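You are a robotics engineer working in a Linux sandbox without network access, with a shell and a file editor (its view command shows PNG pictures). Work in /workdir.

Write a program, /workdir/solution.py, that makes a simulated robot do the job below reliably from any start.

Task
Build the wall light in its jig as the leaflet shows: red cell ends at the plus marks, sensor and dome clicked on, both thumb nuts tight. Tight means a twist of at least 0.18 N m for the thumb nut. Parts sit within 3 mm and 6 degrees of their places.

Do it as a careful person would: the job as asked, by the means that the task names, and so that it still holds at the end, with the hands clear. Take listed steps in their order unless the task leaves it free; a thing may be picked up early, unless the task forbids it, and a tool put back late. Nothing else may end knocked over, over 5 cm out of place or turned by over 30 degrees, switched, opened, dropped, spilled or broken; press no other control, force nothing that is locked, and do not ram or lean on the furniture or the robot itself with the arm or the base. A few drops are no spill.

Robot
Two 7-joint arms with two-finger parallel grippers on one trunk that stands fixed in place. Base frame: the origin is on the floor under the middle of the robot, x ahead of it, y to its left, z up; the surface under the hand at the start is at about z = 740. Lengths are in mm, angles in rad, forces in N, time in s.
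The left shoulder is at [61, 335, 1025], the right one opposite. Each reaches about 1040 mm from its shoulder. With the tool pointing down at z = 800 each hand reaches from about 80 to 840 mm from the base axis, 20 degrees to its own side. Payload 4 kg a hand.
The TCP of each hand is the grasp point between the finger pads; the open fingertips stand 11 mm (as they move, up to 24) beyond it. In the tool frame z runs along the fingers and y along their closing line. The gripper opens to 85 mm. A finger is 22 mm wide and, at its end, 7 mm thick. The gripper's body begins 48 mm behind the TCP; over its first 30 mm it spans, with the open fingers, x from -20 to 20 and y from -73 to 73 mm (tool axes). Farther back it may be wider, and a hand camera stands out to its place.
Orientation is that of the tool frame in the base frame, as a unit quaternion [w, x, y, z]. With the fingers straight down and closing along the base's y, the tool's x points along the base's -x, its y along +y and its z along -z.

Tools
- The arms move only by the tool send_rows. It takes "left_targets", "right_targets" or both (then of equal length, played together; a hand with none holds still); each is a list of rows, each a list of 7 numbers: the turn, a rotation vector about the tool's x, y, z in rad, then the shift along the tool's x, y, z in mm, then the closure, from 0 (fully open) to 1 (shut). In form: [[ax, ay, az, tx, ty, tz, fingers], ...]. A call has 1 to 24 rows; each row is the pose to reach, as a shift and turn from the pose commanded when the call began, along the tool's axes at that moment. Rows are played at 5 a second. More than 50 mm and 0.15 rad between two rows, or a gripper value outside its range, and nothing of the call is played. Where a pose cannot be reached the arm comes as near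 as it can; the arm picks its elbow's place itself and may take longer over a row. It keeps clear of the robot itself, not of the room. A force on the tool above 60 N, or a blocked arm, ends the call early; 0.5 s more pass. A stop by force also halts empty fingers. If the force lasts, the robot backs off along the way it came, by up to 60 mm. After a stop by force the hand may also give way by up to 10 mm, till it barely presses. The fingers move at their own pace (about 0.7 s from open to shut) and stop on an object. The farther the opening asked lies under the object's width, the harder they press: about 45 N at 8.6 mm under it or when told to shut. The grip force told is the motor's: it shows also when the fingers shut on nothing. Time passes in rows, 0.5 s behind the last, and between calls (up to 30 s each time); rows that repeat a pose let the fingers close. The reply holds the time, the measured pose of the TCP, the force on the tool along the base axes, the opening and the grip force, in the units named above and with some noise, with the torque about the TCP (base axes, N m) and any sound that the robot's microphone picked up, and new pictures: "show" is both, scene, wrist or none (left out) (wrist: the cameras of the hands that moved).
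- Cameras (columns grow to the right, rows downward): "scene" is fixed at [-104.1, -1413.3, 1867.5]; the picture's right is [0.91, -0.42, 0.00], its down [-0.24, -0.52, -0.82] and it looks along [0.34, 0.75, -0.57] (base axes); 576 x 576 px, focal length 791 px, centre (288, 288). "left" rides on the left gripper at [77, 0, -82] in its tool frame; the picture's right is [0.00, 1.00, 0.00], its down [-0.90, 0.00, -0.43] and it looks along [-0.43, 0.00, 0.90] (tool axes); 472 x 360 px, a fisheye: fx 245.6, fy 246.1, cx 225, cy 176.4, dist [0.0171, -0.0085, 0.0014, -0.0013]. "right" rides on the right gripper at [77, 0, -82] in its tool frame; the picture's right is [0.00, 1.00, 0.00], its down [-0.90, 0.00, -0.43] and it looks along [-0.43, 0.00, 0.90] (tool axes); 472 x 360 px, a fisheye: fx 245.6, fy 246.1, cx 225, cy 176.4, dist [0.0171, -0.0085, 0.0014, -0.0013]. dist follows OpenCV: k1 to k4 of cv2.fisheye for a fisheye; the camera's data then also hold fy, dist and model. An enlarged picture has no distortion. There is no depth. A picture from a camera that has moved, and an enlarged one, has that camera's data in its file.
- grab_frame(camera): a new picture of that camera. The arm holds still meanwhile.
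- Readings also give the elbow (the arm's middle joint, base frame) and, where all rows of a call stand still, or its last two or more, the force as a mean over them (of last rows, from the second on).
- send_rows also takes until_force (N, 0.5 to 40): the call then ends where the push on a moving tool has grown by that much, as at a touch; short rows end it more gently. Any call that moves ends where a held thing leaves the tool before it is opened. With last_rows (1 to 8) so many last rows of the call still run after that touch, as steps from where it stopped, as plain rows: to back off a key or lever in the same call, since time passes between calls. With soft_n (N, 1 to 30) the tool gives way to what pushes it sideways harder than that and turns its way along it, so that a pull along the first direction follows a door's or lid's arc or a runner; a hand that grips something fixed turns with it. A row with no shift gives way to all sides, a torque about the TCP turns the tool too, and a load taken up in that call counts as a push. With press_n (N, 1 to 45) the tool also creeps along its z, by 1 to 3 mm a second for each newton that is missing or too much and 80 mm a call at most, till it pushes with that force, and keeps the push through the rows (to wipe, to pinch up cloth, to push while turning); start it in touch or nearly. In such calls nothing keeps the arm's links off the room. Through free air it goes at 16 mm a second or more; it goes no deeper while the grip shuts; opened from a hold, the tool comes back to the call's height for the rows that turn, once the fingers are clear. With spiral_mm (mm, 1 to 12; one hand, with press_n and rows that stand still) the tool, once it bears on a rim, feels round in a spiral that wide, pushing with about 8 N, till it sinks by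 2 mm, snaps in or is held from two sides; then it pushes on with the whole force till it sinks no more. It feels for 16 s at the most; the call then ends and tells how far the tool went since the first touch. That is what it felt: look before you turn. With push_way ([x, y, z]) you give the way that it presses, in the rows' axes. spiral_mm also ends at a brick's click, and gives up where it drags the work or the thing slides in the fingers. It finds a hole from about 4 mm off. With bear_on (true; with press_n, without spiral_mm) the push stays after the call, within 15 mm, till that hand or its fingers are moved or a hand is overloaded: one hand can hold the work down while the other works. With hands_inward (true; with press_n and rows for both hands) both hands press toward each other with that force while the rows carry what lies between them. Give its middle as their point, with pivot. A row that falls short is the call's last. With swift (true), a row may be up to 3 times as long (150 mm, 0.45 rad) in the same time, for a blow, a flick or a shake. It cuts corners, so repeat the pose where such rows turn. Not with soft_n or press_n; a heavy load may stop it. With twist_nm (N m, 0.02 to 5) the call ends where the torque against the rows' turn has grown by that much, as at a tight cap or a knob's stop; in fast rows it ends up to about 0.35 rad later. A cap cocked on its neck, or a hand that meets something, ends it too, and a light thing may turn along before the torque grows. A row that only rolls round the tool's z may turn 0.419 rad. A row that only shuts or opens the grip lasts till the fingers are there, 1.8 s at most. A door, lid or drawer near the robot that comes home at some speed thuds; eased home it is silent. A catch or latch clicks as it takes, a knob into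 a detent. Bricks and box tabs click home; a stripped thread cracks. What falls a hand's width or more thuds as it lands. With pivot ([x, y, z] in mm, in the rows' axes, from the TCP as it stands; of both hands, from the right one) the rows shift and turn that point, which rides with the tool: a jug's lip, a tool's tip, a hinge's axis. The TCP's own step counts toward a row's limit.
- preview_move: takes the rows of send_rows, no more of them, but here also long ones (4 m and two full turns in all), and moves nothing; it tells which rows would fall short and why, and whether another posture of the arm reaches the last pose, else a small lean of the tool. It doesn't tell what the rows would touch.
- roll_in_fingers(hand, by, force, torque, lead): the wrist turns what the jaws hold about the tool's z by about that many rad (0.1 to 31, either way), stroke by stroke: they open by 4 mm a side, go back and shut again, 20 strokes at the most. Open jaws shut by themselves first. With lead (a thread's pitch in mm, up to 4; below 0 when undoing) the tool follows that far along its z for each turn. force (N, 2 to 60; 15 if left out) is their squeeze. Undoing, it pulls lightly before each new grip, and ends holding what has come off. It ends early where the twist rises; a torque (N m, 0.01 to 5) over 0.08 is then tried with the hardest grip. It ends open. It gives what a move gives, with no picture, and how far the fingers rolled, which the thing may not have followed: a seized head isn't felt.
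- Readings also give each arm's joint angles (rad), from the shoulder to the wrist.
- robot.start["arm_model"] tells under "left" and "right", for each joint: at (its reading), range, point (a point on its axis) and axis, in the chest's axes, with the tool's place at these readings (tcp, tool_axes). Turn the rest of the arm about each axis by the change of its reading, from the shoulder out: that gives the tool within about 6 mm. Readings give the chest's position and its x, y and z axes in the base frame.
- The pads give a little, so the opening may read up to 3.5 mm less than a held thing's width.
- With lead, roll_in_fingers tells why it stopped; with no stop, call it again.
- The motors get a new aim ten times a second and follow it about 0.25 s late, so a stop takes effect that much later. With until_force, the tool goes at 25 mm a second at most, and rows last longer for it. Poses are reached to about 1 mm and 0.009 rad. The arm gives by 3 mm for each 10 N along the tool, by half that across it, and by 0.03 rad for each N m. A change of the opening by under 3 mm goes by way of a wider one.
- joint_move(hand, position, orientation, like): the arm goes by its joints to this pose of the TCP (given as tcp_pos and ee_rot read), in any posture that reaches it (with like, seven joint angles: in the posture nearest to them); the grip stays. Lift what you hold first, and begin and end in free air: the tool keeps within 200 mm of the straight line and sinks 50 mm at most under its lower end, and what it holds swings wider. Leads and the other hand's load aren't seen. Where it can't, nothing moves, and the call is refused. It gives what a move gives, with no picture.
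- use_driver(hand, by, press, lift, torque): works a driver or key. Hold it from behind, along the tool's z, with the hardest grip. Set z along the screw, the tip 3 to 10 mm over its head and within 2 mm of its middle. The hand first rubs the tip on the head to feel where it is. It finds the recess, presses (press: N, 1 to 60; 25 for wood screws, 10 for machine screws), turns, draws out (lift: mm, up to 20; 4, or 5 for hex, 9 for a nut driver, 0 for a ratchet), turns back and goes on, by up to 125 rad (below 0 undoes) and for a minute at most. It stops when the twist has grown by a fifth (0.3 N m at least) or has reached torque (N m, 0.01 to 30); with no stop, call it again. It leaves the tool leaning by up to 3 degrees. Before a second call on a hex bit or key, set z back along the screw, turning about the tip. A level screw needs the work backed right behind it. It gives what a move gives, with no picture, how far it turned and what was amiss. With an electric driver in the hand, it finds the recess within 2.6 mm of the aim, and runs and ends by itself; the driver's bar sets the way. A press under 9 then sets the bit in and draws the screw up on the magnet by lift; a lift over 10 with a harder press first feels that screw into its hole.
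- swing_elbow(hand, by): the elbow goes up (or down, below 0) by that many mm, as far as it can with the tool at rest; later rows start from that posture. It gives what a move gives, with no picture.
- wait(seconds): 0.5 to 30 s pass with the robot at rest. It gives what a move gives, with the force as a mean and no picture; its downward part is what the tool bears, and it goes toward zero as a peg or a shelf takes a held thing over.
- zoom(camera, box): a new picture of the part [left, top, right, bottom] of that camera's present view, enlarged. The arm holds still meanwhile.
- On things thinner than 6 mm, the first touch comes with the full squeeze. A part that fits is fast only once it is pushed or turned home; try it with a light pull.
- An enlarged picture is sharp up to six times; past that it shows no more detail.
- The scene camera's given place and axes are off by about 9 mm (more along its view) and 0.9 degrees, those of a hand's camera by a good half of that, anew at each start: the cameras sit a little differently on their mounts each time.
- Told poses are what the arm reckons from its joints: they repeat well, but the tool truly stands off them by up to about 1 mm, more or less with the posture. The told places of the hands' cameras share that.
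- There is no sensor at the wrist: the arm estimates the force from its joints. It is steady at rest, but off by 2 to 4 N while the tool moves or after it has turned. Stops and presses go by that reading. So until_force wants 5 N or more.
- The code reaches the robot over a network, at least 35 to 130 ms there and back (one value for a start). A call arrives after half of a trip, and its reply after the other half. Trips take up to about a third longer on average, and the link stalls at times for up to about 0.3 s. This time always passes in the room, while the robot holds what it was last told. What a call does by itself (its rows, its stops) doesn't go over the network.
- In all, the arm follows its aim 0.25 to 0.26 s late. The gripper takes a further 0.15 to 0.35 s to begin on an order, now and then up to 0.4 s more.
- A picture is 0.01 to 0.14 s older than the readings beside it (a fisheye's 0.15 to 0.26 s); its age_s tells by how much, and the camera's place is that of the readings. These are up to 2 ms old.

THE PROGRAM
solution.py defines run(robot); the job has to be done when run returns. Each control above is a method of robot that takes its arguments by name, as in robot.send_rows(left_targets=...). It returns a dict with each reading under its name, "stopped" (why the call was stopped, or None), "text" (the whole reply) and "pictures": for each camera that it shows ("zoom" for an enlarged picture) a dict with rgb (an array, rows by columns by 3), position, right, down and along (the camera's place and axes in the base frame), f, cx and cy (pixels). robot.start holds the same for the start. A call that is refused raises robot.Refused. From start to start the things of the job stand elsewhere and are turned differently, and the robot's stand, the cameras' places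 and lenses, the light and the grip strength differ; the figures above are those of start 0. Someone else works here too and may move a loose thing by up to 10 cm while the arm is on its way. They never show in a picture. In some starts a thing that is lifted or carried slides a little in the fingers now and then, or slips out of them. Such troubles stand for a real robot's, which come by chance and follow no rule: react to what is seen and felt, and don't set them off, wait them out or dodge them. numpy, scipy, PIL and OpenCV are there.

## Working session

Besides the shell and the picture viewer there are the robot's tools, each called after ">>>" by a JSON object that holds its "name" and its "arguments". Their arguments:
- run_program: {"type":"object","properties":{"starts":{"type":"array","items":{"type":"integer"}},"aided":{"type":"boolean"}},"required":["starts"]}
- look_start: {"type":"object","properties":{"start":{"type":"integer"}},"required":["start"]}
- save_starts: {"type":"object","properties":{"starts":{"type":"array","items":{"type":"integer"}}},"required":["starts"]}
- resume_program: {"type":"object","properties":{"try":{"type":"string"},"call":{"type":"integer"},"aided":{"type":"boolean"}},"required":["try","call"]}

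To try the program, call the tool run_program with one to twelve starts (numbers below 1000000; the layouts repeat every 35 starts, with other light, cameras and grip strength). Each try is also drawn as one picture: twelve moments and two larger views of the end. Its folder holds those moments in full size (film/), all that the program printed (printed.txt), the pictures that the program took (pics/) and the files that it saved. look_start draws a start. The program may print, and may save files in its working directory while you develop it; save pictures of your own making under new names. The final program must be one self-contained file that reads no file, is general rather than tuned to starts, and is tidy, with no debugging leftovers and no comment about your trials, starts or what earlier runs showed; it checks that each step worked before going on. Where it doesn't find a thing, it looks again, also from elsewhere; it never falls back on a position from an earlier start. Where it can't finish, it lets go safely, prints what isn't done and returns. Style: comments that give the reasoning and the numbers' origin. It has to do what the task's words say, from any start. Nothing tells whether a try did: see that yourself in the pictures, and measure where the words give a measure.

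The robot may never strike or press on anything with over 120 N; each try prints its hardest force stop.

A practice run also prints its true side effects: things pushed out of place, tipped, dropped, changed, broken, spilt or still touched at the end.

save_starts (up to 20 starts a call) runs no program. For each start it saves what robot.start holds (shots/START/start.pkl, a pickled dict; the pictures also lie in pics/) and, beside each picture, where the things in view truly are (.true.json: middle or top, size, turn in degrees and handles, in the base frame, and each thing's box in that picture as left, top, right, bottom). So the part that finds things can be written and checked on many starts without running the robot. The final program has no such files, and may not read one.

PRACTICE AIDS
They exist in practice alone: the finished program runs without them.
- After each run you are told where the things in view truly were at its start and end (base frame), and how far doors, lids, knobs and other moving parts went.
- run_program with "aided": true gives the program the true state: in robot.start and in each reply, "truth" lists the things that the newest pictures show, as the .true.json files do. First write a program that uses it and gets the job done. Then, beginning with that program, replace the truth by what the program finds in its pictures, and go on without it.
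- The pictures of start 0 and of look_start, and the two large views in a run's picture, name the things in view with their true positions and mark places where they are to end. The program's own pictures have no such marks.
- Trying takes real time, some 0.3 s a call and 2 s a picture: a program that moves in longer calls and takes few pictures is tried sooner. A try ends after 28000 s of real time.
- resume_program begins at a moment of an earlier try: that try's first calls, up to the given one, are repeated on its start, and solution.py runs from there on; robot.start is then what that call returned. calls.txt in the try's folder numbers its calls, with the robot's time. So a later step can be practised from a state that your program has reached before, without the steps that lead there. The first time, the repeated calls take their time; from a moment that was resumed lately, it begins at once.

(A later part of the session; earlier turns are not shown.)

```bash
cd /workdir; ls; ls src dev runs; wc -l src/*; cat src/01_* src/02_*
```

```text
dev
pics
runs
shots
solution.py
src
start0
tmp
dev:
base0.py
base1.py
build.py
cal1.py
cal2.py
cal3.py
cal4.py
core.py
dim1.py
hook.py
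mont.py
o.sh
sv.py
t.py
t1.py
t2.py
t3.py
t4.py
t5.py
t6.py
t7.py
t8.py
t9.py
tools.py
tr.py
tri1.py
vis0.py

runs:
002_start1
004_start3
005_start3
006_start3
006_start38
007_start3
008_start0
008_start1
008_start10
008_start13
008_start18
008_start23
008_start26
008_start27
008_start3
008_start32
008_start6
008_start9
009_start11
009_start6
010_start11
010_start6
011_start11
011_start14
011_start6

src:
01_geometry.py
02_parts.py
03_vision.py
04_find.py
05_arm.py
06_plan.py
07_job.py
  155 src/01_geometry.py
  154 src/02_parts.py
  158 src/03_vision.py
  159 src/04_find.py
  169 src/05_arm.py
  117 src/06_plan.py
  286 src/07_job.py
 1198 total
"""Build the sensor wall light in its jig, in the order of the leaflet.

Every part has a model of its edges. The hand cameras first find the parts by colour and outline,
then the model is fitted to a close-up: before the grip, in the hand above the seat, and in the seat
after letting go. Lengths are in mm, angles in rad, forces in N; a pose is a 4 x 4 matrix.
"""
import functools
import itertools
import typing

import cv2
import numpy as np
from numpy.linalg import inv, norm
from scipy.spatial.transform import Rotation

UP = np.array([0.0, 0.0, 1.0])


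# ---------------------------------------------------------------------------------------- geometry

def pose(shift=(0, 0, 0), turn=(0, 0, 0)):
    """A pose from a position and a rotation, which is a vector or a matrix."""
    turn = np.array(turn, float)
    T = np.eye(4)
    T[:3, :3] = turn if turn.ndim == 2 else cv2.Rodrigues(turn)[0]
    T[:3, 3] = shift
    return T


def flat(x=0.0, y=0.0, z=0.0, yaw=0.0):
    return pose((x, y, z), (0, 0, yaw))


def nudge(six):
    return pose(six[:3], six[3:6])


def raised(T, height):
    return flat(z=height) @ T


def apply(T, points):
    """Points carried by a pose, or by each of a stack of poses."""
    points = np.asarray(points, float)
    if T.ndim == 2:
        return points @ T[:3, :3].T + T[:3, 3]
    return points @ T[:, :3, :3].transpose(0, 2, 1) + T[:, None, :3, 3]


def unit(v):
    return v / (norm(v, axis=-1, keepdims=True) + 1e-12)


def wrap(angle, period=2 * np.pi):
    return (angle + period / 2) % period - period / 2


def turn_of(T):
    return Rotation.from_matrix(T[:3, :3]).as_rotvec()


def swing(a, b):
    """The shortest turn that takes direction a to direction b."""
    axis = np.cross(a, b)
    return unit(axis) * np.arctan2(norm(axis), np.dot(a, b))


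def yaw_of(T):
    return np.arctan2(T[1, 0], T[0, 0])


def tilt_of(T):
    return np.arccos(np.clip(T[2, 2], -1, 1))


def ramp(value, zero, one):
    return np.clip((value - zero) / (one - zero), 0, 1)


def rect(length, width, z, x=0.0, y=0.0):
    return np.array([[x + a * length / 2, y + b * width / 2, z] for a, b in ((1, -1), (1, 1), (-1, 1), (-1, -1))])


def disc(diameter, z, x=0.0, y=0.0, n=32):
    """A polygon whose sides touch the circle, since edges are sampled at the middle of the sides."""
    a = np.arange(n) * 2 * np.pi / n
    r = diameter / 2 / np.cos(np.pi / n)
    return np.c_[x + r * np.cos(a), y + r * np.sin(a), np.full(n, z)]


class Shape:
    """Convex solids, and points along their edges, each with the normals of the faces that meet there."""

    def __init__(self, step=1.0):
        self.step = step
        self.solids = []
        self.edges = np.zeros((0, 4, 3))  # point, tangent, normal, normal

    def _sample(self, lines):
        counts = np.clip(np.round(norm(lines[:, 1] - lines[:, 0], axis=1) / self.step), 1, 70).astype(int)
        share = np.concatenate([(np.arange(k) + 0.5) / k for k in counts])[:, None]
        a, b, first, second = np.repeat(lines, counts, 0).transpose(1, 0, 2)
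        self.edges = np.r_[self.edges, np.stack([a + share * (b - a), unit(b - a), first, second], 1)]

    def loft(self, *rings, at=None, edges=True, solid=True):
        """Add the solid through these rings, which run anticlockwise and are listed from the bottom up."""
        here = np.array(rings) if at is None else apply(at, rings)
        after = np.roll(here, -1, 1)
        sides = unit(np.cross(after[:-1] - here[:-1], here[1:] - here[:-1]))
        top = np.broadcast_to(unit(np.cross(here[0, 1] - here[0, 0], here[0, 2] - here[0, 1])), here[:1].shape)
        faces = np.concatenate([-top, sides, top])
        if edges:
            self._sample(np.stack([here, after, faces[:-1], faces[1:]], 2).reshape(-1, 4, 3))
            self._sample(np.stack([here[:-1], here[1:], sides, np.roll(sides, 1, 1)], 2).reshape(-1, 4, 3))
        if solid:
            normals = np.r_[faces[0, :1], sides.reshape(-1, 3), faces[-1, :1]]
            through = np.r_[here[0, :1], here[:-1].reshape(-1, 3), here[-1, :1]]
            self.solids.append((normals, (normals * through).sum(1), here.reshape(-1, 3)))
        return self

    def box(self, length, width, bottom, top, x=0.0, y=0.0, **how):
        return self.loft(rect(length, width, bottom, x, y), rect(length, width, top, x, y), **how)

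    def lathe(self, *profile, x=0.0, n=32, **how):
        """Add a round solid; the profile lists (diameter, height)."""
        return self.loft(*[disc(d, z, x, n=n) for d, z in profile], **how)

    def mark(self, ring, at=np.eye(4)):
        """Add an outline that lies on a face: a hole or a print."""
        ring = apply(at, ring)
        up = np.broadcast_to(at[:3, 2], ring.shape)
        self._sample(np.stack([ring, np.roll(ring, -1, 0), up, 0 * up], 1))
        return self

    def hides(self, points, eye):
        """Which points lie behind one of the solids, seen from the eye."""
        way = unit(eye - points)
        hidden = np.zeros(len(points), bool)
        for normals, offsets, corners in self.solids:
            middle = corners.mean(0)
            near = np.flatnonzero((way @ (eye - middle)) ** 2
                                  > ((eye - middle) ** 2).sum() - ((corners - middle) ** 2).sum(1).max())
            rate = way[near] @ normals.T
            cut = (offsets - 0.05 - points[near] @ normals.T) / np.where(abs(rate) < 1e-9, 1e-9, rate)
            hidden[near] |= np.where(rate < 0, cut, 0).max(1, initial=0) < np.where(rate >= 0, cut, 1e9).min(1)
        return hidden

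    def outline(self, eye):
        """Points and tangents of the silhouettes and creases that the eye sees."""
        point, _, first, second = self.edges.transpose(1, 0, 2)
        a, b = ((eye - point) * first).sum(1) > 0, ((eye - point) * second).sum(1) > 0
        seen = self.edges[(a != b) | (a & ((first * second).sum(1) < 0.82)), :2]
        return seen[~self.hides(seen[:, 0], eye)]


# ------------------------------------------------------------------------------------------- parts
# All sizes are measured from close-ups. A part's frame lies in the middle of its underside, x along it.

BOTH = (1, -1)
STUDS = (127, -127)
LEDS = (96, 65, 34, -34, -65, -96)
BAYS = (55.5, -13.5, -82.5)


def jig_shape():
    shape = Shape(1.5).box(329, 88, -6, -0.9, edges=False).mark(rect(329, 88, -0.9))
    for a in BOTH:
        for length, width, x, y in [(10.26, 39.7, 145.55 * a, 0)] + [(23.8, 10.26, 114.9 * a, 32.67 * b) for b in BOTH]:
            shape.loft(rect(length, width, 0, x, y), rect(length, width, 7.9, x, y),
                       rect(length - 5.74, width - 5.74, 10.8, x, y))
        for b in BOTH:
            shape.mark(disc(8.4, 0.6, 155.7 * a, 35.85 * b, 16))
    return shape


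def rack_shape():
    shape = Shape(1.5).box(134, 80, 0, 4)
    for x, a, b in itertools.product((-44, 0, 44), BOTH, BOTH):
        shape.box(3, 6, 4, 12, x + 11.2 * a, 22 * b)
    return shape


def case_shape():
    """The board's bay and the plus marks are toward +x."""
    shape = Shape().box(280, 54, 0, 2.9, edges=False)
    for a in BOTH:
        shape.box(280, 2.9, 0, 10, y=25.55 * a).box(2.9, 48.2, 0, 10, 138.55 * a).box(24, 2, 2.9, 7, 104.75, 19.5 * a)
    for x in STUDS:
        shape.loft(rect(17.6, 46.2, 2.9, x), rect(17.6, 46.2, 21.1, x), rect(12.6, 41.2, 24, x))
        shape.lathe((4.9, 24), (4.9, 59.5), (3, 60.7), x=x, n=16)
    for x in (-117, -48, 21, 90):
        shape.box(2.7, 24.9, 2.9, 16.6, x)
    arm = np.array([[4.05, -1.25, 3], [4.05, 1.25, 3], [1.25, 1.25, 3]])
    plus = np.concatenate([apply(flat(yaw=k * np.pi / 2), arm) for k in range(4)])
    for x in BAYS:
        for a, b in itertools.product(BOTH, BOTH):
            shape.box(5.8, 2.7, 2.9, 9.5, x + 22 * a, 11.1 * b)
        for y in (-18.4, 0, 18.4):
            shape.mark(plus, flat(x + 27, y))
    return shape


def board_shape():
    shape = Shape(0.7).box(25.3, 35.4, 0, 1.5).box(13.2, 13.2, 1.5, 17.7)
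    for a, b in itertools.product(BOTH, BOTH):
        shape.box(5.8, 3.9, 1.5, 2.7, 6 * a, 12.9 * b)
    return shape


def cell_shape():
    """The red end is toward +x; as a solid of its own it gives an edge where the colour changes."""
    lying = pose((0, 0, 9.1), (0, np.pi / 2, 0))
    return (Shape().lathe((18.1, -32.3), (18.1, 20.3), at=lying).lathe((18.2, 20.3), (18.2, 32.3), at=lying)
            .mark(disc(6, 32.8, n=16), lying))


def strip_shape():
    shape = Shape().box(267.3, 39.6, 0, 1.5)
    for a, x in zip(BOTH, STUDS):
        shape.mark(disc(5.9, 1.5, x, n=16)).box(24.44, 1.86, 1.5, 4.83, y=11.29 * a).box(1.86, 24.44, 1.5, 4.83, 11.29 * a)
    for x in LEDS:
        shape.lathe((8.9, 1.5), (8.9, 3.56), (5.3, 6.15), x=x, n=24)
    return shape


def hood_shape():
    shape = Shape().box(280, 53.9, 0, 36.85).lathe((20.7, 36.85), (20.7, 39.8), (18.7, 40.8)).mark(disc(14.6, 40.8))
    for x in STUDS:
        shape.mark(disc(6.2, 36.85, x, n=16))
    for x in LEDS:
        shape.mark(disc(23.8, 36.85, x))
    return shape


def tip_reach(width):
    """How far the fingertips stand beyond the TCP: they ride on 57.5 mm links, at 11 mm when open."""
    return np.sqrt(57.5 ** 2 - (width / 2 - 5.5) ** 2) - 33


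@functools.lru_cache(None)
def hand_shape(width):
    """What the gripper hides from its camera at this opening, in the tool frame and a little oversize."""
    inner, tip = width / 2 - 0.4, tip_reach(width)
    shape = Shape().box(62, 76, -110, -62, edges=False)
    for side in (flat(), flat(yaw=np.pi)):
        def section(depth, near, far, z):
            return rect(depth, far - near, z, y=(near + far) / 2)
        shape.loft(section(23, inner, inner + 7, tip - 38), section(23, inner, inner + 7, tip - 2), at=side, edges=False)
        shape.loft(section(29, inner + 4, inner + 16, tip - 38), section(24, inner + 4, inner + 15, tip - 7),
                   at=side, edges=False)
        shape.loft(section(41, 5, 78, -85), section(41, inner, inner + 38, tip - 45),
                   section(41, inner, inner + 18, tip - 35), at=side, edges=False)
    return shape


# The side of the two shut pads that faces the camera: a mark whose place in the tool frame never changes.
PAD_SIDE = pose((11, 0, 4.5), (0, np.pi / 2, 0))
PADS = Shape(0.3).mark(rect(33.8, 11.24, 0)).mark(rect(33.8, 1.5, 0))
FINGERS = Shape(0.3).mark(np.array([(16.9, 11.8, 0), (-4, 12, 0), (-8.3, 9.8, 0), (-8.3, -9.8, 0), (-4, -12, 0), (16.9, -11.8, 0)]))


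class Kind:
    """A sort of thing. `paint` lists (colour, outline) as it looks from above; `ways` is how many turns about
    z look alike, 0 for a round thing; `crisp` is the support that its edges get where they truly are."""

    def __init__(self, name, shape, paint, ways, crisp):
        self.name, self.shape, self.paint, self.ways, self.crisp = name, shape, paint, ways, crisp
        self.corners = np.concatenate([solid[2] for solid in shape.solids])
        self.radius = norm(self.corners[:, :2], axis=1).max()
        self.height = self.corners[:, 2].max()


JIG = Kind('jig', jig_shape(), [('pale', rect(329, 88, 0))], 2, 0.35)
RACK = Kind('rack', rack_shape(), [('grey', rect(134, 80, 0))], 2, 0.3)
CASE = Kind('back case', case_shape(), [('grey', rect(280, 54, 0))], 1, 0.25)
BOARD = Kind('driver board', board_shape(), [('resin', rect(25, 35, 0)), ('grey', rect(14, 14, 0))], 2, 0.28)
CELL = Kind('cell', cell_shape(), [('blue', rect(53, 18, 0, -6)), ('red', rect(12, 18, 0, 26.5))], 1, 0.55)
STRIP = Kind('lamp strip', strip_shape(), [('white', rect(267, 40, 0))], 2, 0.35)
SENSOR = Kind('sensor', Shape(0.7).box(19.75, 19.75, 0, 13.7).lathe((8.1, 13.7), (8.1, 17.5)),
              [('orange', rect(20, 20, 0)), (None, disc(9, 0))], 4, 0.45)
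CUP = Kind('reflector cup', Shape().lathe((26.9, 0), (26.9, 15.9)).mark(disc(24.3, 15.9)),
           [('plain', disc(27, 0)), ('glitter', disc(15, 0))], 0, 0.52)
LENS = Kind('lens', Shape().box(91.7, 33.1, 8, 11), [('haze', rect(92, 33, 0))], 2, 0.6)
HOOD = Kind('hood', hood_shape(), [('yellow', rect(280, 54, 0))] + [(None, disc(24, 0, x)) for x in LEDS], 2, 0.45)
NUT = Kind('thumb nut', Shape(0.7).lathe((25, 4.8), (25, 12.7), (23.8, 14.15)).lathe((13.5, 0), (13.5, 4.8))
           .mark(disc(5.6, 14.15)), [('black', disc(25, 0))], 0, 0.53)
DOME = Kind('dome', Shape(0.7).lathe((25.9, 0), (25.9, 8.8), (22, 14.6), (16, 16.9), (8, 19.1)),
            [('pale', disc(24, 0))], 0, 0.58)

KIT = {JIG: 1, RACK: 1, CASE: 1, BOARD: 1, CELL: 3, STRIP: 1, SENSOR: 1, CUP: 6, LENS: 2, HOOD: 1, NUT: 2, DOME: 1}
RESTS_AT = {JIG: 6, STRIP: 12}  # above the bench: the jig's frame is on top of its plate, the strip lies on two rests


class Grip(typing.NamedTuple):
    """How a part is held: the fingers close along its y."""
    width: float
    middle: float  # height of the faces that the pads press on
    tips: float  # height of the fingertips, which must clear both the bench and the part's seat
    entry: float  # how far above its seat the part first meets what guides it
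    slide: float = 0  # how far off its middle it may be held
    roll: float = 0  # how far the hand may lean across the closing line to reach it


GRIPS = {CASE: Grip(54, 6, 1.5, 11, 30, 0.3), BOARD: Grip(13.2, 11, 5, 21), CELL: Grip(18.2, 9.1, 3, 14, 5, 0.3),
         STRIP: Grip(39.6, 0.8, -6, 37, 30, 0.3), SENSOR: Grip(19.8, 9, 4.5, 3.5), CUP: Grip(26.9, 9, 2, 5),
         LENS: Grip(33.1, 9.5, 2.5, 8, 15, 0.3), HOOD: Grip(53.9, 27, 16, 17, 30, 0.3),
         NUT: Grip(25, 9, 3, 14), DOME: Grip(25.9, 5, 1.2, 4)}
```

```bash
cd /workdir; cat src/03_* src/04_*
```

```text
# ------------------------------------------------------------------------------------------ vision

class View:
    """A picture from a hand camera, with the tool's pose and opening and the camera's pose on the tool."""

    def __init__(self, picture, hand, width, mount):
        self.hand, self.width, self.pose = hand, width, hand @ mount
        self.rgb = np.asarray(picture['rgb'], np.float32)
        self.focal = np.array([picture['f'], picture.get('fy', picture['f'])])
        self.centre = np.array([picture['cx'], picture['cy']])
        self.fisheye = picture['dist'] if picture.get('model') == 'fisheye' else None
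        # The square root evens out the grain, so that edges between dark faces count too.
        self.tones = cv2.GaussianBlur(np.sqrt(self.rgb + 8) * 16, (0, 0), 0.8)

    def pixels(self, q):
        """Where points given in the camera's frame show."""
        if self.fisheye is None:
            return q[..., :2] / np.maximum(q[..., 2:], 1e-3) * self.focal + self.centre
        r = norm(q[..., :2], axis=-1, keepdims=True) + 1e-9
        t = np.minimum(np.arctan2(r, q[..., 2:]), 1.5)
        return q[..., :2] / r * t * np.polyval([*self.fisheye[::-1], 1], t * t) * self.focal + self.centre

    def project(self, points):
        return self.pixels(apply(inv(self.pose), points))

    def scale(self, points):
        """Pixels to a mm at these points."""
        return self.focal[0] / np.median(norm(points - self.pose[:3, 3], axis=-1))

    def shows(self, points, covers=()):
        """Which points are in the picture and not behind the hand or one of the covers (shape, pose)."""
        uv = self.project(points)
        clear = (uv > 3).all(1) & (uv < np.array(self.rgb.shape[1::-1]) - 4).all(1)
        if self.fisheye is not None:
            clear &= norm((uv - self.centre) / self.focal, axis=1) < 1.05  # the lens ends here
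        for shape, at in [(hand_shape(round(self.width)), self.hand), *covers]:
            back = inv(at)
            clear[clear] = ~shape.hides(apply(back, points[clear]), apply(back, self.pose[:3, 3]))
        return clear

    def outline(self, shape, at, covers=()):
        edges = shape.outline(apply(inv(at), self.pose[:3, 3]))
        return edges[self.shows(apply(at, edges[:, 0]), covers)]

    @staticmethod
    def read(image, uv, how=cv2.INTER_LINEAR):
        uv = uv.astype(np.float32)
        return cv2.remap(image, uv[..., 0], uv[..., 1], how, borderMode=cv2.BORDER_REPLICATE)

    def trace(self, edges, seen_at):
        """Pixels and directions of the edges of a shape whose pose in the camera's frame is seen_at."""
        uv = self.pixels(apply(seen_at, edges[:, 0]))
        return uv, unit(self.pixels(apply(seen_at, edges[:, 0] + 0.1 * edges[:, 1])) - uv)

    def grain(self):
        """The way the edges run at each pixel, as a vector of twice their angle; near 1 long at a clear edge."""
        gx, gy = (cv2.Sobel(self.tones, -1, a, 1 - a, scale=1 / 8) for a in (1, 0))
        xx, yy, xy = (gx * gx).sum(2), (gy * gy).sum(2), (gx * gy).sum(2)
        field = np.dstack([yy - xx, -2 * xy]) / (cv2.dilate(xx + yy, None) + 9)[..., None]
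        field[[0, -1]] = field[:, [0, -1]] = 0
        return field

    def support(self, edges, poses, blur=0.0):
        """For each pose, how well edges in the picture run along these edges: 0 by chance, 1 at best."""
        field = cv2.GaussianBlur(self.grain, (0, 0), blur) if blur else self.grain
        uv, way = self.trace(edges, inv(self.pose) @ poses)
        found = self.read(field, uv)
        return (found[..., 0] * (way[..., 0] ** 2 - way[..., 1] ** 2) + found[..., 1] * 2 * way.prod(-1)).mean(-1)

    def match(self, edges, seen_at, reach):
        """Search across each edge for the picture's edge: its pixels, the normals, and weights."""
        uv, way = self.trace(edges, seen_at)
        across = way[:, ::-1] * [1, -1]
        steps = np.arange(-np.ceil(reach) - 1.5, np.ceil(reach) + 1.6, 0.5)
        line = uv[:, None] + steps[:, None] * across[:, None]
        profile = sum(self.read(self.tones, line + a * way[:, None], cv2.INTER_CUBIC) for a in (-1.5, 0, 1.5)) / 3
        slope = norm(profile[:, 2:] - profile[:, :-2], axis=2)
        before, here, after, steps = slope[:, :-2], slope[:, 1:-1], slope[:, 2:], steps[2:-2]
        peaks = np.where((here >= before) & (here > after), here, 0)
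        best = np.argmax(peaks / (peaks + 8) * np.exp(-1.1 * (steps / reach) ** 2), 1)
        before, here, after = (a[np.arange(len(best)), best] for a in (before, peaks, after))
        offset = steps[best] + np.clip(0.25 * (after - before) / np.maximum(2 * here - before - after, 1e-6), -1, 1)
        return uv + offset[:, None] * across, across, here ** 2 / (here ** 2 + 25)


def adjust(sights, spread, reaches, start=None):
    """Robust least squares on edges. A sight is (view, edges, function from the unknowns to the shape's
    pose in the camera's frame); `spread` is how far each unknown is expected to be off zero."""
    spread = np.array(spread, float)
    x = np.zeros(len(spread)) if start is None else np.array(start, float)
    free = np.flatnonzero(spread)
    for reach in reaches:
        matches = [view.match(edges, seen_at(x), reach) for view, edges, seen_at in sights]

        def misses(y):
            return np.concatenate([((view.pixels(apply(seen_at(y), edges[:, 0])) - uv) * across).sum(1)
                                   for (view, edges, seen_at), (uv, across, _) in zip(sights, matches)])
        miss, trust = misses(x), np.concatenate([m[2] for m in matches])
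        slopes = np.array([(misses(x + 1e-3 * np.diag(spread)[k]) - miss) / 1e-3 for k in free]).T
        step = np.zeros(len(free))
        for _ in range(6):
            # Neighbouring points err alike, so ten of them count as one.
            weight = 0.1 * trust / (1 + ((miss + slopes @ step) / (reach / 3.5)) ** 2)
            step = -np.linalg.solve(slopes.T @ (slopes * weight[:, None]) + np.eye(len(free)),
                                    slopes.T @ (weight * miss) + x[free] / spread[free])
        x[free] += step * spread[free]
    return x


def nudges(six):
    poses = np.tile(np.eye(4), (len(six), 1, 1))
    poses[:, :3, 3], poses[:, :3, :3] = six[:, :3], Rotation.from_rotvec(six[:, 3:]).as_matrix()
    return poses


def search(seen, guess, spans):
    """The nudge within +-spans (shifts, then turns) with most support, from a coarse grid to ever finer ones.
    The grid lies along the principal directions of motion in the picture, so its steps are alike in pixels."""
    seen = [(view, edges[::len(edges) // 150 + 1], len(edges)) for view, edges in seen]
    probes = guess @ nudges(np.r_[np.zeros((1, 6)), 0.01 * np.diag(spans)])
    uv = np.concatenate([view.project(apply(probes, edges[:, 0])) for view, edges, _ in seen], 1)
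    axes, extents, _ = np.linalg.svd((uv[1:] - uv[0]).reshape(6, -1) / 0.01 / np.sqrt(uv.shape[1]), full_matrices=False)
    limits = abs(axes).sum(0) * extents
    step = 1.5
    while np.prod(2 * np.round(limits / step) + 1) > 3000:
        step *= 1.15
    best, counts = np.zeros((1, 6)), np.round(limits / step)
    while step > 0.9:
        moves = np.stack(np.meshgrid(*[np.arange(-n, n + 1) for n in counts]), -1).reshape(-1, 6)
        shares = np.unique((best[:, None] + moves * step / (extents + 1e-9) @ axes.T).reshape(-1, 6).round(6), axis=0)
        shares = shares[abs(shares).max(1) < 1.25]
        poses = guess @ nudges(shares * spans)
        score = sum(weight * view.support(edges, poses, 0.35 * step) for view, edges, weight in seen)
        best = shares[np.argsort(-score)[:30]]
        step /= 2
        counts = np.minimum(np.round(limits / step), 1)
    return best[0] * spans


def fit(views, shape, guess, spread, spans=None, covers=()):
    """The pose near `guess` at which the shape best fits the views, and the support that it has there.
    With `spans` a search comes first, since the edges alone pull only from a few pixels off."""
    def outlines(at):
        found = [(view, view.outline(shape, at, covers)) for view in views]
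        return [(view, edges) for view, edges in found if len(edges) >= 12]
    seen, x = outlines(guess), np.zeros(6)
    if seen and spans is not None:
        x = search(seen, guess, np.array(spans, float))
        seen = outlines(guess @ nudge(x))
    if not seen:
        return guess, 0.0
    sights = [(view, edges, lambda y, T=inv(view.pose) @ guess: T @ nudge(y)) for view, edges in seen]
    at = guess @ nudge(adjust(sights, spread, (5, 4, 3, 2, 2), x))
    return at, np.average([view.support(edges, at[None])[0] for view, edges in seen],
                          weights=[len(edges) for _, edges in seen])


# ---------------------------------------------------------------------------------- finding things

class Thing:
    """A thing on the bench. Its pose is None while its whereabouts are unknown."""

    def __init__(self, kind, at=None, score=0.0):
        self.kind, self.pose, self.score = kind, at, score

    @property
    def middle(self):
        return apply(self.pose, (0, 0, self.kind.height / 2))

    @property
    def points(self):
        return apply(self.pose, self.kind.shape.edges[::3, 0])

    def covers(self, point, margin=0.0):
        hull = cv2.convexHull(apply(self.pose, self.kind.corners)[:, :2].astype(np.float32))
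        return cv2.pointPolygonTest(hull, (float(point[0]), float(point[1])), True) > -margin


class Chart:
    """A grid over a part of the bench: rows run along x, columns along y."""

    def __init__(self, low, high, cell):
        self.low, self.cell = np.array(low[:2], float), cell
        self.size = tuple(4 * np.ceil((high[:2] - self.low) / cell / 4).astype(int))

    def points(self, z):
        return np.dstack([np.moveaxis(np.indices(self.size), 0, -1) * self.cell + self.low, np.full(self.size, z)])

    def fill(self, image, points, value):
        corners = ((points[:, :2] - self.low) / self.cell * 16)[:, ::-1].round().astype(np.int32)
        cv2.fillConvexPoly(image, cv2.convexHull(corners), float(value), shift=4)

    def read(self, image, points):
        cells = np.clip(((points[..., :2] - self.low) / self.cell).round().astype(int), 0, np.array(self.size) - 1)
        return image[cells[..., 0], cells[..., 1]]


def top_view(views, chart, z):
    """The views as one picture of the plane at height z, each spot taken from those that see it nearest and
    steepest. The mat serves as a colour card, which undoes exposure and colour cast."""
    points = chart.points(z)
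    total, weights = np.zeros(points.shape), np.full(chart.size, 1e-30)
    for view in views:
        seen = view.shows(points[::4, ::4].reshape(-1, 3)).reshape(chart.size[0] // 4, -1)
        seen = cv2.erode(seen.astype(np.uint8), None).repeat(4, 0).repeat(4, 1)
        r, g, b = view.rgb.transpose(2, 0, 1)
        mat = (g > 1.3 * r + 5) & (g > b)
        gain = np.array([58, 100, 86]) / np.median(view.rgb[mat], 0) if mat.mean() > 0.02 else 1.0
        ray = points - view.pose[:3, 3]
        weight = seen * (300 * ray[..., 2] ** 2 / norm(ray, axis=2) ** 3) ** 10
        total += view.read(view.rgb, view.project(points)) * gain * weight[..., None]
        weights += weight
    return (total / weights[..., None]).astype(np.float32)


def colours(top):
    """How far each spot of a top view has each colour. The mat reads warm -0.25, cool -0.07, light 81."""
    r, g, b = top.transpose(2, 0, 1)
    warm, cool, light = (r - g) / (r + g + 10), (b - g) / (b + g + 10), top.mean(2)
    plain = ramp(warm, -0.14, -0.07) * ramp(warm, 0.13, 0.07) * ramp(abs(cool), 0.14, 0.08)
    contrast = cv2.morphologyEx(light, cv2.MORPH_GRADIENT, np.ones((3, 3)))
    mat = ramp(warm, -0.1, -0.16) * ramp(cool, 0.03, -0.01)
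    mat_cool = cv2.blur(mat * cool, (31, 31)) / (cv2.blur(mat, (31, 31)) + 1e-3)
    return {
        'mat': mat,
        'plain': plain,
        'black': plain * ramp(light, 115, 90) * (light > 0),
        'grey': plain * ramp(light, 175, 145) * (light > 0),
        'haze': plain * ramp(light, 100, 115),
        'pale': plain * ramp(light, 110, 135),
        'white': plain * ramp(light, 140, 175),
        'glitter': plain * ramp(contrast / (light + 60), 0.12, 0.3),
        'resin': ramp(warm, -0.05, -0.1) * ramp(cool - mat_cool, -0.005, -0.03),
        'yellow': ramp(cool, -0.2, -0.3) * ramp(warm, -0.05, 0) * ramp(warm, 0.2, 0.14),
        'orange': ramp(warm, 0.1, 0.16) * ramp(cool, -0.05, -0.1),
        'red': ramp(warm, 0.12, 0.22) * ramp(cool, -0.14, -0.08),
        'blue': ramp(cool, 0.06, 0.13)}


def outlines_like(kind, maps, chart, count):
    """Up to `count` (score, x, y, yaw) where the kind's colours fill its outline and end there."""
    shrink = 2 if kind.radius > 60 else 1
    cell = chart.cell * shrink
    half = 2 * cell * np.ceil((kind.radius + 14) / cell / 2)
    stamp = Chart((-half, -half), (half, half), cell)
    names = {name for name, _ in kind.paint if name}
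    rim = kind.paint[0][0] if kind.paint[0][0] in ('yellow', 'orange', 'blue') else 'plain'
    maps = {name: cv2.blur(maps[name], (shrink, shrink))[::shrink, ::shrink] for name in names | {rim}}
    turns = int(np.clip(kind.radius, 24, 90) / kind.ways) if kind.ways else 1
    yaws, scores = np.arange(turns) * 2 * np.pi / max(kind.ways, 1) / turns, []
    for yaw in yaws:
        patches = np.zeros(stamp.size, np.uint8)
        for k, (_, outline) in enumerate(kind.paint, 1):
            stamp.fill(patches, apply(flat(yaw=yaw), outline), k)
        away = cv2.distanceTransform((patches == 0).astype(np.uint8), cv2.DIST_L2, 3) * cell
        areas = [(rim, (away > 3) & (away < 11))] + [(name, patches == k) for k, (name, _) in enumerate(kind.paint, 1) if name]
        spill, *filled = [cv2.filter2D(maps[name], -1, area / area.sum()).clip(0) for name, area in areas]
        scores.append(np.prod(filled, 0) ** (1 / len(filled)) * (1 - spill))
    best, found = np.max(scores, 0), []
    while len(found) < count and best.max() > 0.2:
        i, j = np.unravel_index(best.argmax(), best.shape)
        found.append((best[i, j], *(chart.low + cell * np.array([i, j])), yaws[np.argmax([s[i, j] for s in scores])]))
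        cv2.circle(best, (int(j), int(i)), int(max(18, kind.radius / 2) / cell), 0, -1)
    return found


def best_views(views, kind, at, count):
    """The views that show most of a thing, and largest."""
    points = apply(at, kind.shape.edges[::7, 0])
    worth = np.array([view.shows(points).mean() ** 3 * view.scale(points) for view in views])
    return [views[k] for k in np.argsort(-worth)[:count] if worth[k] > 0.5 * worth.max()]


def find_things(views, wanted, chart, table):
    """Things lying on the bench as they usually do, the likeliest first; `wanted` counts them by kind."""
    maps = functools.cache(lambda z: colours(top_view(views, chart, table + z)))
    found = []
    for kind, count in wanted.items():
        for score, x, y, yaw in outlines_like(kind, maps(37 if kind is HOOD else 10), chart, count + 3):
            guess = flat(x, y, table + RESTS_AT.get(kind, 0), yaw)
            seen = best_views(views, kind, guess, 2)
            turn = 11 / kind.radius * bool(kind.ways)
            # The case's outline doesn't tell which end has the board's bay; its inside does.
            at, support = max((fit(seen, kind.shape, guess @ flat(yaw=flip), (9, 9, 1, 0, 0, turn), (9, 9, 0, 0, 0, turn))
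                               for flip in ((0, np.pi) if kind is CASE else (0,))), key=lambda result: result[1])
            if score + support / kind.crisp > 1:
                found.append(Thing(kind, at, score + support / kind.crisp))
    kept = []
    for thing in sorted(found, key=lambda thing: -thing.score):
        rivals = [other for other in kept if {other.kind, thing.kind} != {RACK, CELL}]
        if not any(other.covers(thing.middle) or thing.covers(other.middle) for other in rivals):
            kept.append(thing)
    return kept


def mount_from_pads(view):
    """The camera's pose on the tool as far as a close-up of the shut pads tells it: all but its tilt."""
    pads = view.hand @ PAD_SIDE
    pads = pads @ nudge(search([(view, np.r_[PADS.edges, FINGERS.edges][:, :2])], pads, np.array([14, 9, 12, 0, 0, 0])))
    return PAD_SIDE @ inv(pads) @ view.pose


def calibrate(close_up, views, jig, mount):
    """The camera's pose on the tool, and the jig's pose: the pads fix the camera to the hand, and its tilt
    follows from the jig, which is level and in the same place in every view."""
    def sight(view, edges, at):
        return view, edges, lambda x: inv(view.hand @ mount @ nudge(x)) @ at(x)
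    sights = [sight(close_up, PADS.edges[:, :2], lambda x: close_up.hand @ PAD_SIDE)] * 3
    for view in views:
        edges = view.outline(JIG.shape, jig)
        if len(edges) > 150:
            sights.append(sight(view, edges, lambda x: jig @ nudge(x[6:])))
    x = adjust(sights, [4, 4, 4, 0.015, 0.015, 0.015, 5, 5, 2, 0, 0, 0.02], (8, 6, 5, 4, 3, 3, 2, 2))
    return mount @ nudge(x), jig @ nudge(x[6:])
```

```bash
cd /workdir; cat src/05_* src/06_*
```

```text
# -------------------------------------------------------------------------------------------- arms

class Failed(Exception):
    """A step didn't work out; the message says what was seen or felt."""


DOWN = pose(turn=(np.pi, 0, 0))  # fingers down, the camera toward +x
UPPER_ARM, FOREARM, HAND = 420.8, 314.4, 309.5  # between the joints of robot.start["arm_model"]
HUNTING = np.diag([0.5, 0.5, 0.6, 0.002, 0.002, 0.004]) ** 2  # how the tool strays about its aim


def hand_pose(position, yaw, lean=(0, 0, 0)):
    return pose(position, lean) @ flat(yaw=yaw) @ DOWN


def lean_and_yaw(hand):
    lean = swing(-UP, hand[:3, 2])
    return lean, yaw_of(pose(turn=-lean) @ hand)


class Arm:
    """One arm with its gripper and camera. `pose` is the measured pose, `aim` the commanded one."""

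    def __init__(self, robot, side):
        self.robot, self.side = robot, side
        self.sign = 1 if side == 'left' else -1
        self.shoulder = np.add(robot.start['chest position'], robot.start['arm_model'][side]['point'][1])
        self.note(robot.start)
        self.aim, self.doubt, self.asked = self.pose, HUNTING.copy(), min(self.width, 85)
        picture = robot.start['pictures'].get(side) or robot.grab_frame(camera=side)['pictures'][side]
        axes = Rotation.from_matrix(np.array([picture['right'], picture['down'], picture['along']]).T)
        self.mount = inv(self.pose) @ pose(picture['position'], axes.as_matrix())
        self.first_view = self.view(picture)

    def note(self, reply):
        def read(name):
            return np.array(reply[f'{self.side}_{name}'], float)
        self.pose = pose(read('tcp_pos'), Rotation.from_quat(np.roll(read('ee_rot'), -1)).as_matrix())
        self.width, self.force = float(read('width')), read('contact_force')
        self.joints, self.elbow = read('joint angles'), read('elbow')
        return reply

    def view(self, picture):
        return View(picture, self.pose, self.width, self.mount)

    def frame(self):
        return self.view(self.robot.grab_frame(camera=self.side)['pictures'][self.side])

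    def zoom(self, points, margin):
        """A close-up that holds the points with so many mm round them, as far as the camera sees them."""
        seen = apply(inv(self.pose @ self.mount), points)
        seen = seen[norm(seen, axis=1) < norm(seen, axis=1).min() + 45]  # of a long part, the near end will do
        size = np.array(self.first_view.rgb.shape[1::-1])
        uv = np.clip(self.first_view.pixels(seen), 0, size)
        half = np.ptp(uv, axis=0).max() / 2 + margin * self.first_view.focal[0] / norm(seen.mean(0))
        half = int(np.clip(half, size[0] / 12, 140))  # past six times it shows no more
        middle = np.clip((uv.min(0) + uv.max(0)) / 2, half, size - half).astype(int)
        box = [*(middle - half).tolist(), *(middle + half).tolist()]
        return self.view(self.robot.zoom(camera=self.side, box=box)['pictures']['zoom'])

    def bearing(self, hand):
        """The direction from the shoulder to the wrist. The last joint is at zero when the yaw equals it."""
        wrist = apply(hand, (0, 0, -HAND)) - self.shoulder
        return np.arctan2(wrist[1], wrist[0])

    def strain(self, hand):
        """How awkward a pose is with the elbow up: 0 if easy, a few near the arm's limits, else infinite."""
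        wrist = apply(hand, (0, 0, -HAND)) - self.shoulder
        span = norm(wrist)
        twist = abs(wrap(lean_and_yaw(hand)[1] - self.bearing(hand)))
        if not 260 < span < UPPER_ARM + FOREARM - 7 or twist > 2.95:
            return np.inf
        bend = norm(swing(wrist - self.highest_elbow(wrist), hand[:3, 2]))
        if not 0.25 < bend < 1.98:  # a straight wrist is singular
            return np.inf
        across = -self.sign * hand[1, 3] - 0.5 * (hand[0, 3] - 350)  # toward the other arm at rest
        return (3 * ramp(span, 700, 728) + 2 * ramp(twist, 2.3, 2.95) + 2 * ramp(bend, 1.8, 1.98)
                + 2 * ramp(bend, 0.45, 0.25) + 2 * ramp(across, -100, 160) + 40 * ramp(across, 160, 220))

    @staticmethod
    def highest_elbow(wrist):
        along = unit(wrist)
        out = (UPPER_ARM ** 2 - FOREARM ** 2 + wrist @ wrist) / (2 * norm(wrist))
        return out * along + np.sqrt(max(UPPER_ARM ** 2 - out ** 2, 0)) * unit(UP - along[2] * along)

    def rows(self, poses):
        steps = [inv(self.aim) @ at for at in poses]
        return [[*turn_of(step).tolist(), *step[:3, 3].tolist(), float(1 - self.asked / 85)] for step in steps]

    def follow(self, reply, goal, unsure=0.0):
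        """Rows count from the commanded pose, which no reading tells. It is kept by dead reckoning and drawn
        toward the readings by a Kalman filter; `unsure` is how far, in mm, the call may have shifted it."""
        self.note(reply)
        back = inv(goal) @ self.aim
        carry = np.kron(np.eye(2), back[:3, :3])
        carry[:3, 3:] = np.cross(back[:3, 3], back[:3, :3], axis=0)
        off = inv(goal) @ self.pose
        off = np.r_[off[:3, 3], turn_of(off)]
        surprise = np.where(off ** 2 > 16 * np.diag(HUNTING), 4 * abs(off), 0)
        doubt = carry @ self.doubt @ carry.T + np.diag(surprise + np.repeat([0.05 + unsure, 0.0002], 3)) ** 2
        gain = doubt @ inv(doubt + HUNTING * (9 if unsure else 1))
        self.aim, self.doubt = goal @ nudge(gain @ off), doubt - gain @ doubt
        return reply

    def play(self, poses, **how):
        for k in range(0, len(poses), 24):
            part = poses[k:k + 24]
            reply = self.robot.send_rows(**{f'{self.side}_targets': self.rows(part)}, **how)
            self.follow(reply, part[-1], 3.0 * bool(reply['stopped'] or 'press_n' in how or 'short by' in reply['text']))
            if reply['stopped']:
                break
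        return reply

    def line(self, start, goal, step, turn):
        """Poses from start to goal. The yaw goes the way round that the last joint's range allows."""
        (lean, yaw), (new_lean, new_yaw) = lean_and_yaw(start), lean_and_yaw(goal)
        change = wrap(new_yaw - yaw)
        if abs(change) > 0.2 or norm(goal[:3, 3] - start[:3, 3]) > 100:
            wound = self.bearing(start) - self.sign * self.joints[6]
            change = self.bearing(goal) + wrap(new_yaw - self.bearing(goal)) - wound - wrap(yaw - wound)
        shift = goal[:3, 3] - start[:3, 3]
        count = int(max(norm(shift) / step, (abs(change) + norm(new_lean - lean)) / turn)) + 1
        return [hand_pose(start[:3, 3] + u * shift, yaw + u * change, lean + u * (new_lean - lean))
                for u in np.arange(1, count + 1) / count]

    def move(self, goal, step=25.0, rest=0, **how):
        """Go straight to a pose; rows at rest let the arm settle before a picture."""
        return self.play(self.line(self.aim, goal, step, 0.1) + [goal] * rest, **how)

    def route(self, goal, height):
        """Up to a height of the TCP, across, and down to the goal. Swift rows cut corners unless repeated."""
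        corners = [raised(at, max(height - at[2, 3], 0)) for at in (self.aim, goal)]
        poses = []
        for start, end, step in ((self.aim, corners[0], 30), (*corners, 60), (corners[1], goal, 30)):
            if not np.allclose(start, end):
                poses += self.line(start, end, step, 0.3) + [end]
        return poses + [goal]

    def travel(self, goal, height):
        reply = self.play(self.route(goal, height), swift=True)
        if reply['stopped']:
            raise Failed(f"the {self.side} arm was stopped: {reply['stopped']}")
        self.lift_elbow()
        if norm(self.pose[:3, 3] - goal[:3, 3]) > 6 or norm(turn_of(inv(goal) @ self.pose)) > 0.05:
            self.move(goal, rest=1)
            if norm(self.pose[:3, 3] - goal[:3, 3]) > 12 or norm(turn_of(inv(goal) @ self.pose)) > 0.1:
                raise Failed(f'the {self.side} arm fell short of its goal')

    def lift_elbow(self):
        """Turning the hand swings the elbow aside, toward the wall or the other arm: bring it back up."""
        top = self.shoulder + self.highest_elbow(apply(self.pose, (0, 0, -HAND)) - self.shoulder)
        if norm(top - self.elbow) > 190:
            self.note(self.robot.swing_elbow(hand=self.side, by=float(top[2] - self.elbow[2] - 3)))

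    def lower(self, goal, force, past=0.0):
        """Go down to a pose, and so far past it, slowly at the end, till something resists. Gives the gap left."""
        start = self.aim[2, 3] - goal[2, 3]
        heights = np.r_[np.arange(start - 2, 6, -4.8), np.arange(min(start, 5), -past, -2.5), -past, -past]
        self.play([raised(goal, height) for height in heights], until_force=force)
        return self.pose[2, 3] - goal[2, 3]

    def rise(self, height):
        self.move(raised(self.aim, height), step=15, rest=1)

    def set_opening(self, width):
        self.asked = float(np.clip(width, 0, 85))
        return self.play([self.aim])


# ---------------------------------------------------------------------------------- choosing a grip

HOVER = 55  # a part is looked at from so far above the gripping pose


@functools.lru_cache(None)
def hand_points(width):
    """Points on the fingers, and on the underside of the body, the camera and the box across from it."""
    inner, tip = width / 2, tip_reach(width)
    sections = [(0, 11, 7), (4, 11, 7), (8, 11, 13), (14, 11, 13), (22, 11, 13), (30, 11, 14), (37, 19.5, 22), (45, 19.5, 31)]
    fingers = [(x, side * (inner + y), tip - back) for back, half, thick in sections for side in BOTH
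               for x in np.linspace(-half, half, 7) for y in np.linspace(0, thick, 4)]
    body = [(x, y, -48) for x in np.linspace(-20, 20, 5) for y in np.linspace(-1, 1, 13) * max(62, inner + 31)]
    body += [(side * x, y, -64) for side in BOTH for x in range(35, 105, 11) for y in range(-24, 25, 12)]
    return np.array(fingers), np.array(body, float)


class Relief:
    """The heights of things round a spot, to tell how near a hand comes to them. `room` tells for points
    how far they are from the leaflet and the walls."""

    def __init__(self, things, spot, table, room):
        self.chart, self.table, self.room = Chart(spot[:2] - 200, spot[:2] + 200, 1), table, room
        heights = np.zeros(self.chart.size, np.float32)
        solids = [apply(thing.pose, solid[2]) for thing in things for solid in thing.kind.shape.solids]
        for corners in sorted(solids, key=lambda corners: corners[:, 2].max()):
            self.chart.fill(heights, corners, corners[:, 2].max())
        self.heights = {margin: cv2.dilate(heights, cv2.getStructuringElement(cv2.MORPH_ELLIPSE, (2 * margin + 1,) * 2))
                        for margin in (0, 2, 6)}

    def crowding(self, hand, width):
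        """0 with room to spare, a few when it gets tight, 30 or more where the hand would hit something."""
        fingers, body = (apply(hand, points) for points in hand_points(round(width)))

        def hits(points, margin):
            return (points[:, 2] < self.chart.read(self.heights[margin], points)).any()
        lowered = body - 5 * UP
        return (30 * hits(fingers, 0) + 3 * hits(fingers, 2) + hits(fingers, 6)
                + 40 * (hits(lowered, 6) or lowered[:, 2].min() < self.table)
                + 40 * ramp(self.room(np.r_[fingers, body]).min(), 8, -25) ** 2)


def alike(kind, at):
    """The poses in which a thing looks the same."""
    count = kind.ways or 24
    return [at @ flat(yaw=2 * np.pi * k / count) for k in range(count)]


def grip_pose(kind, slide=0.0, pitch=0.0, roll=0.0, yaw=0.0):
    """The tool's pose in the part's frame. Leaning lowers a corner of a fingertip, so the hand rises by as much."""
    grip = GRIPS[kind]
    at = hand_pose((slide, 0, grip.middle), yaw, (roll, pitch, 0))
    drop = 10 * abs(at[2, 0]) + (grip.width / 2 + 8) * abs(at[2, 1]) * (kind is not STRIP)
    beyond = (grip.middle - grip.tips - drop) / -at[2, 2]
    return at @ flat(z=beyond - tip_reach(grip.width))


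@functools.lru_cache(None)
def grip_choices(kind):
    """(cost, the tool's pose in the part's frame), the plainest first."""
    grip = GRIPS[kind]
    choices = itertools.product({0, grip.slide, -grip.slide}, np.linspace(-0.6, 0.6, 13),
                                set(np.linspace(-1, 1, 9) * grip.roll), {CASE: (0, np.pi), CELL: (0, np.pi), BOARD: (0, np.pi / 2)}.get(kind, (0,)))
    return sorted([(2 * bool(slide) + 8 * abs(pitch) + 12 * pitch ** 2 + 30 * abs(roll), grip_pose(kind, slide, pitch, roll, yaw))
                   for slide, pitch, roll, yaw in choices], key=lambda choice: choice[0])


class Plan(typing.NamedTuple):
    cost: float
    arm: Arm
    hand: np.ndarray  # the tool's pose at the grip
    opening: float
    held: np.ndarray  # the part's pose in the tool's frame


def turning(arm, start, goal):
    """A small cost for turning the hand, which takes time."""
    first, last = (arm.bearing(at) + wrap(lean_and_yaw(at)[1] - arm.bearing(at)) for at in (start, goal))
    return 0.3 * abs(last - first)


def plan_setting(arm, kind, held, start, seats, relief):
    """(cost, the tool's pose) to set down a part held this way."""
    grip = GRIPS[kind]
    options = []
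    for at in seats:
        hand = at @ inv(held)
        cost = arm.strain(raised(hand, grip.entry + 20))
        if cost < np.inf:
            cost += relief.crowding(hand, grip.width + 5) + turning(arm, start, hand)
        options.append((cost, hand))
    return min(options, key=lambda option: option[0])


def plan_grip(arms, thing, around, seats, at_seat, upright=False):
    """The easiest way to take a thing such that the same hand can set it on the seat, or None."""
    kind, best = thing.kind, None
    width = GRIPS[kind].width
    for plainness, grip in grip_choices(kind):
        if best and plainness > best.cost or upright and plainness > 0.1:
            break
        for arm in arms:
            options = []
            for at in alike(kind, thing.pose):
                hand = at @ grip
                strain = max(arm.strain(hand), arm.strain(raised(hand, HOVER)))
                if strain < np.inf:
                    options += [(strain + turning(arm, arm.pose, hand) + around.crowding(hand, width + spare) + 8 / spare,
                                 hand, width + spare) for spare in (18, 10, 6)]
            if options:
                cost, hand, opening = min(options, key=lambda option: option[0])
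                cost += plainness + plan_setting(arm, kind, inv(grip), hand, seats, at_seat)[0]
                if cost < (best.cost if best else np.inf):
                    best = Plan(cost, arm, hand, opening, inv(grip))
    return best
```

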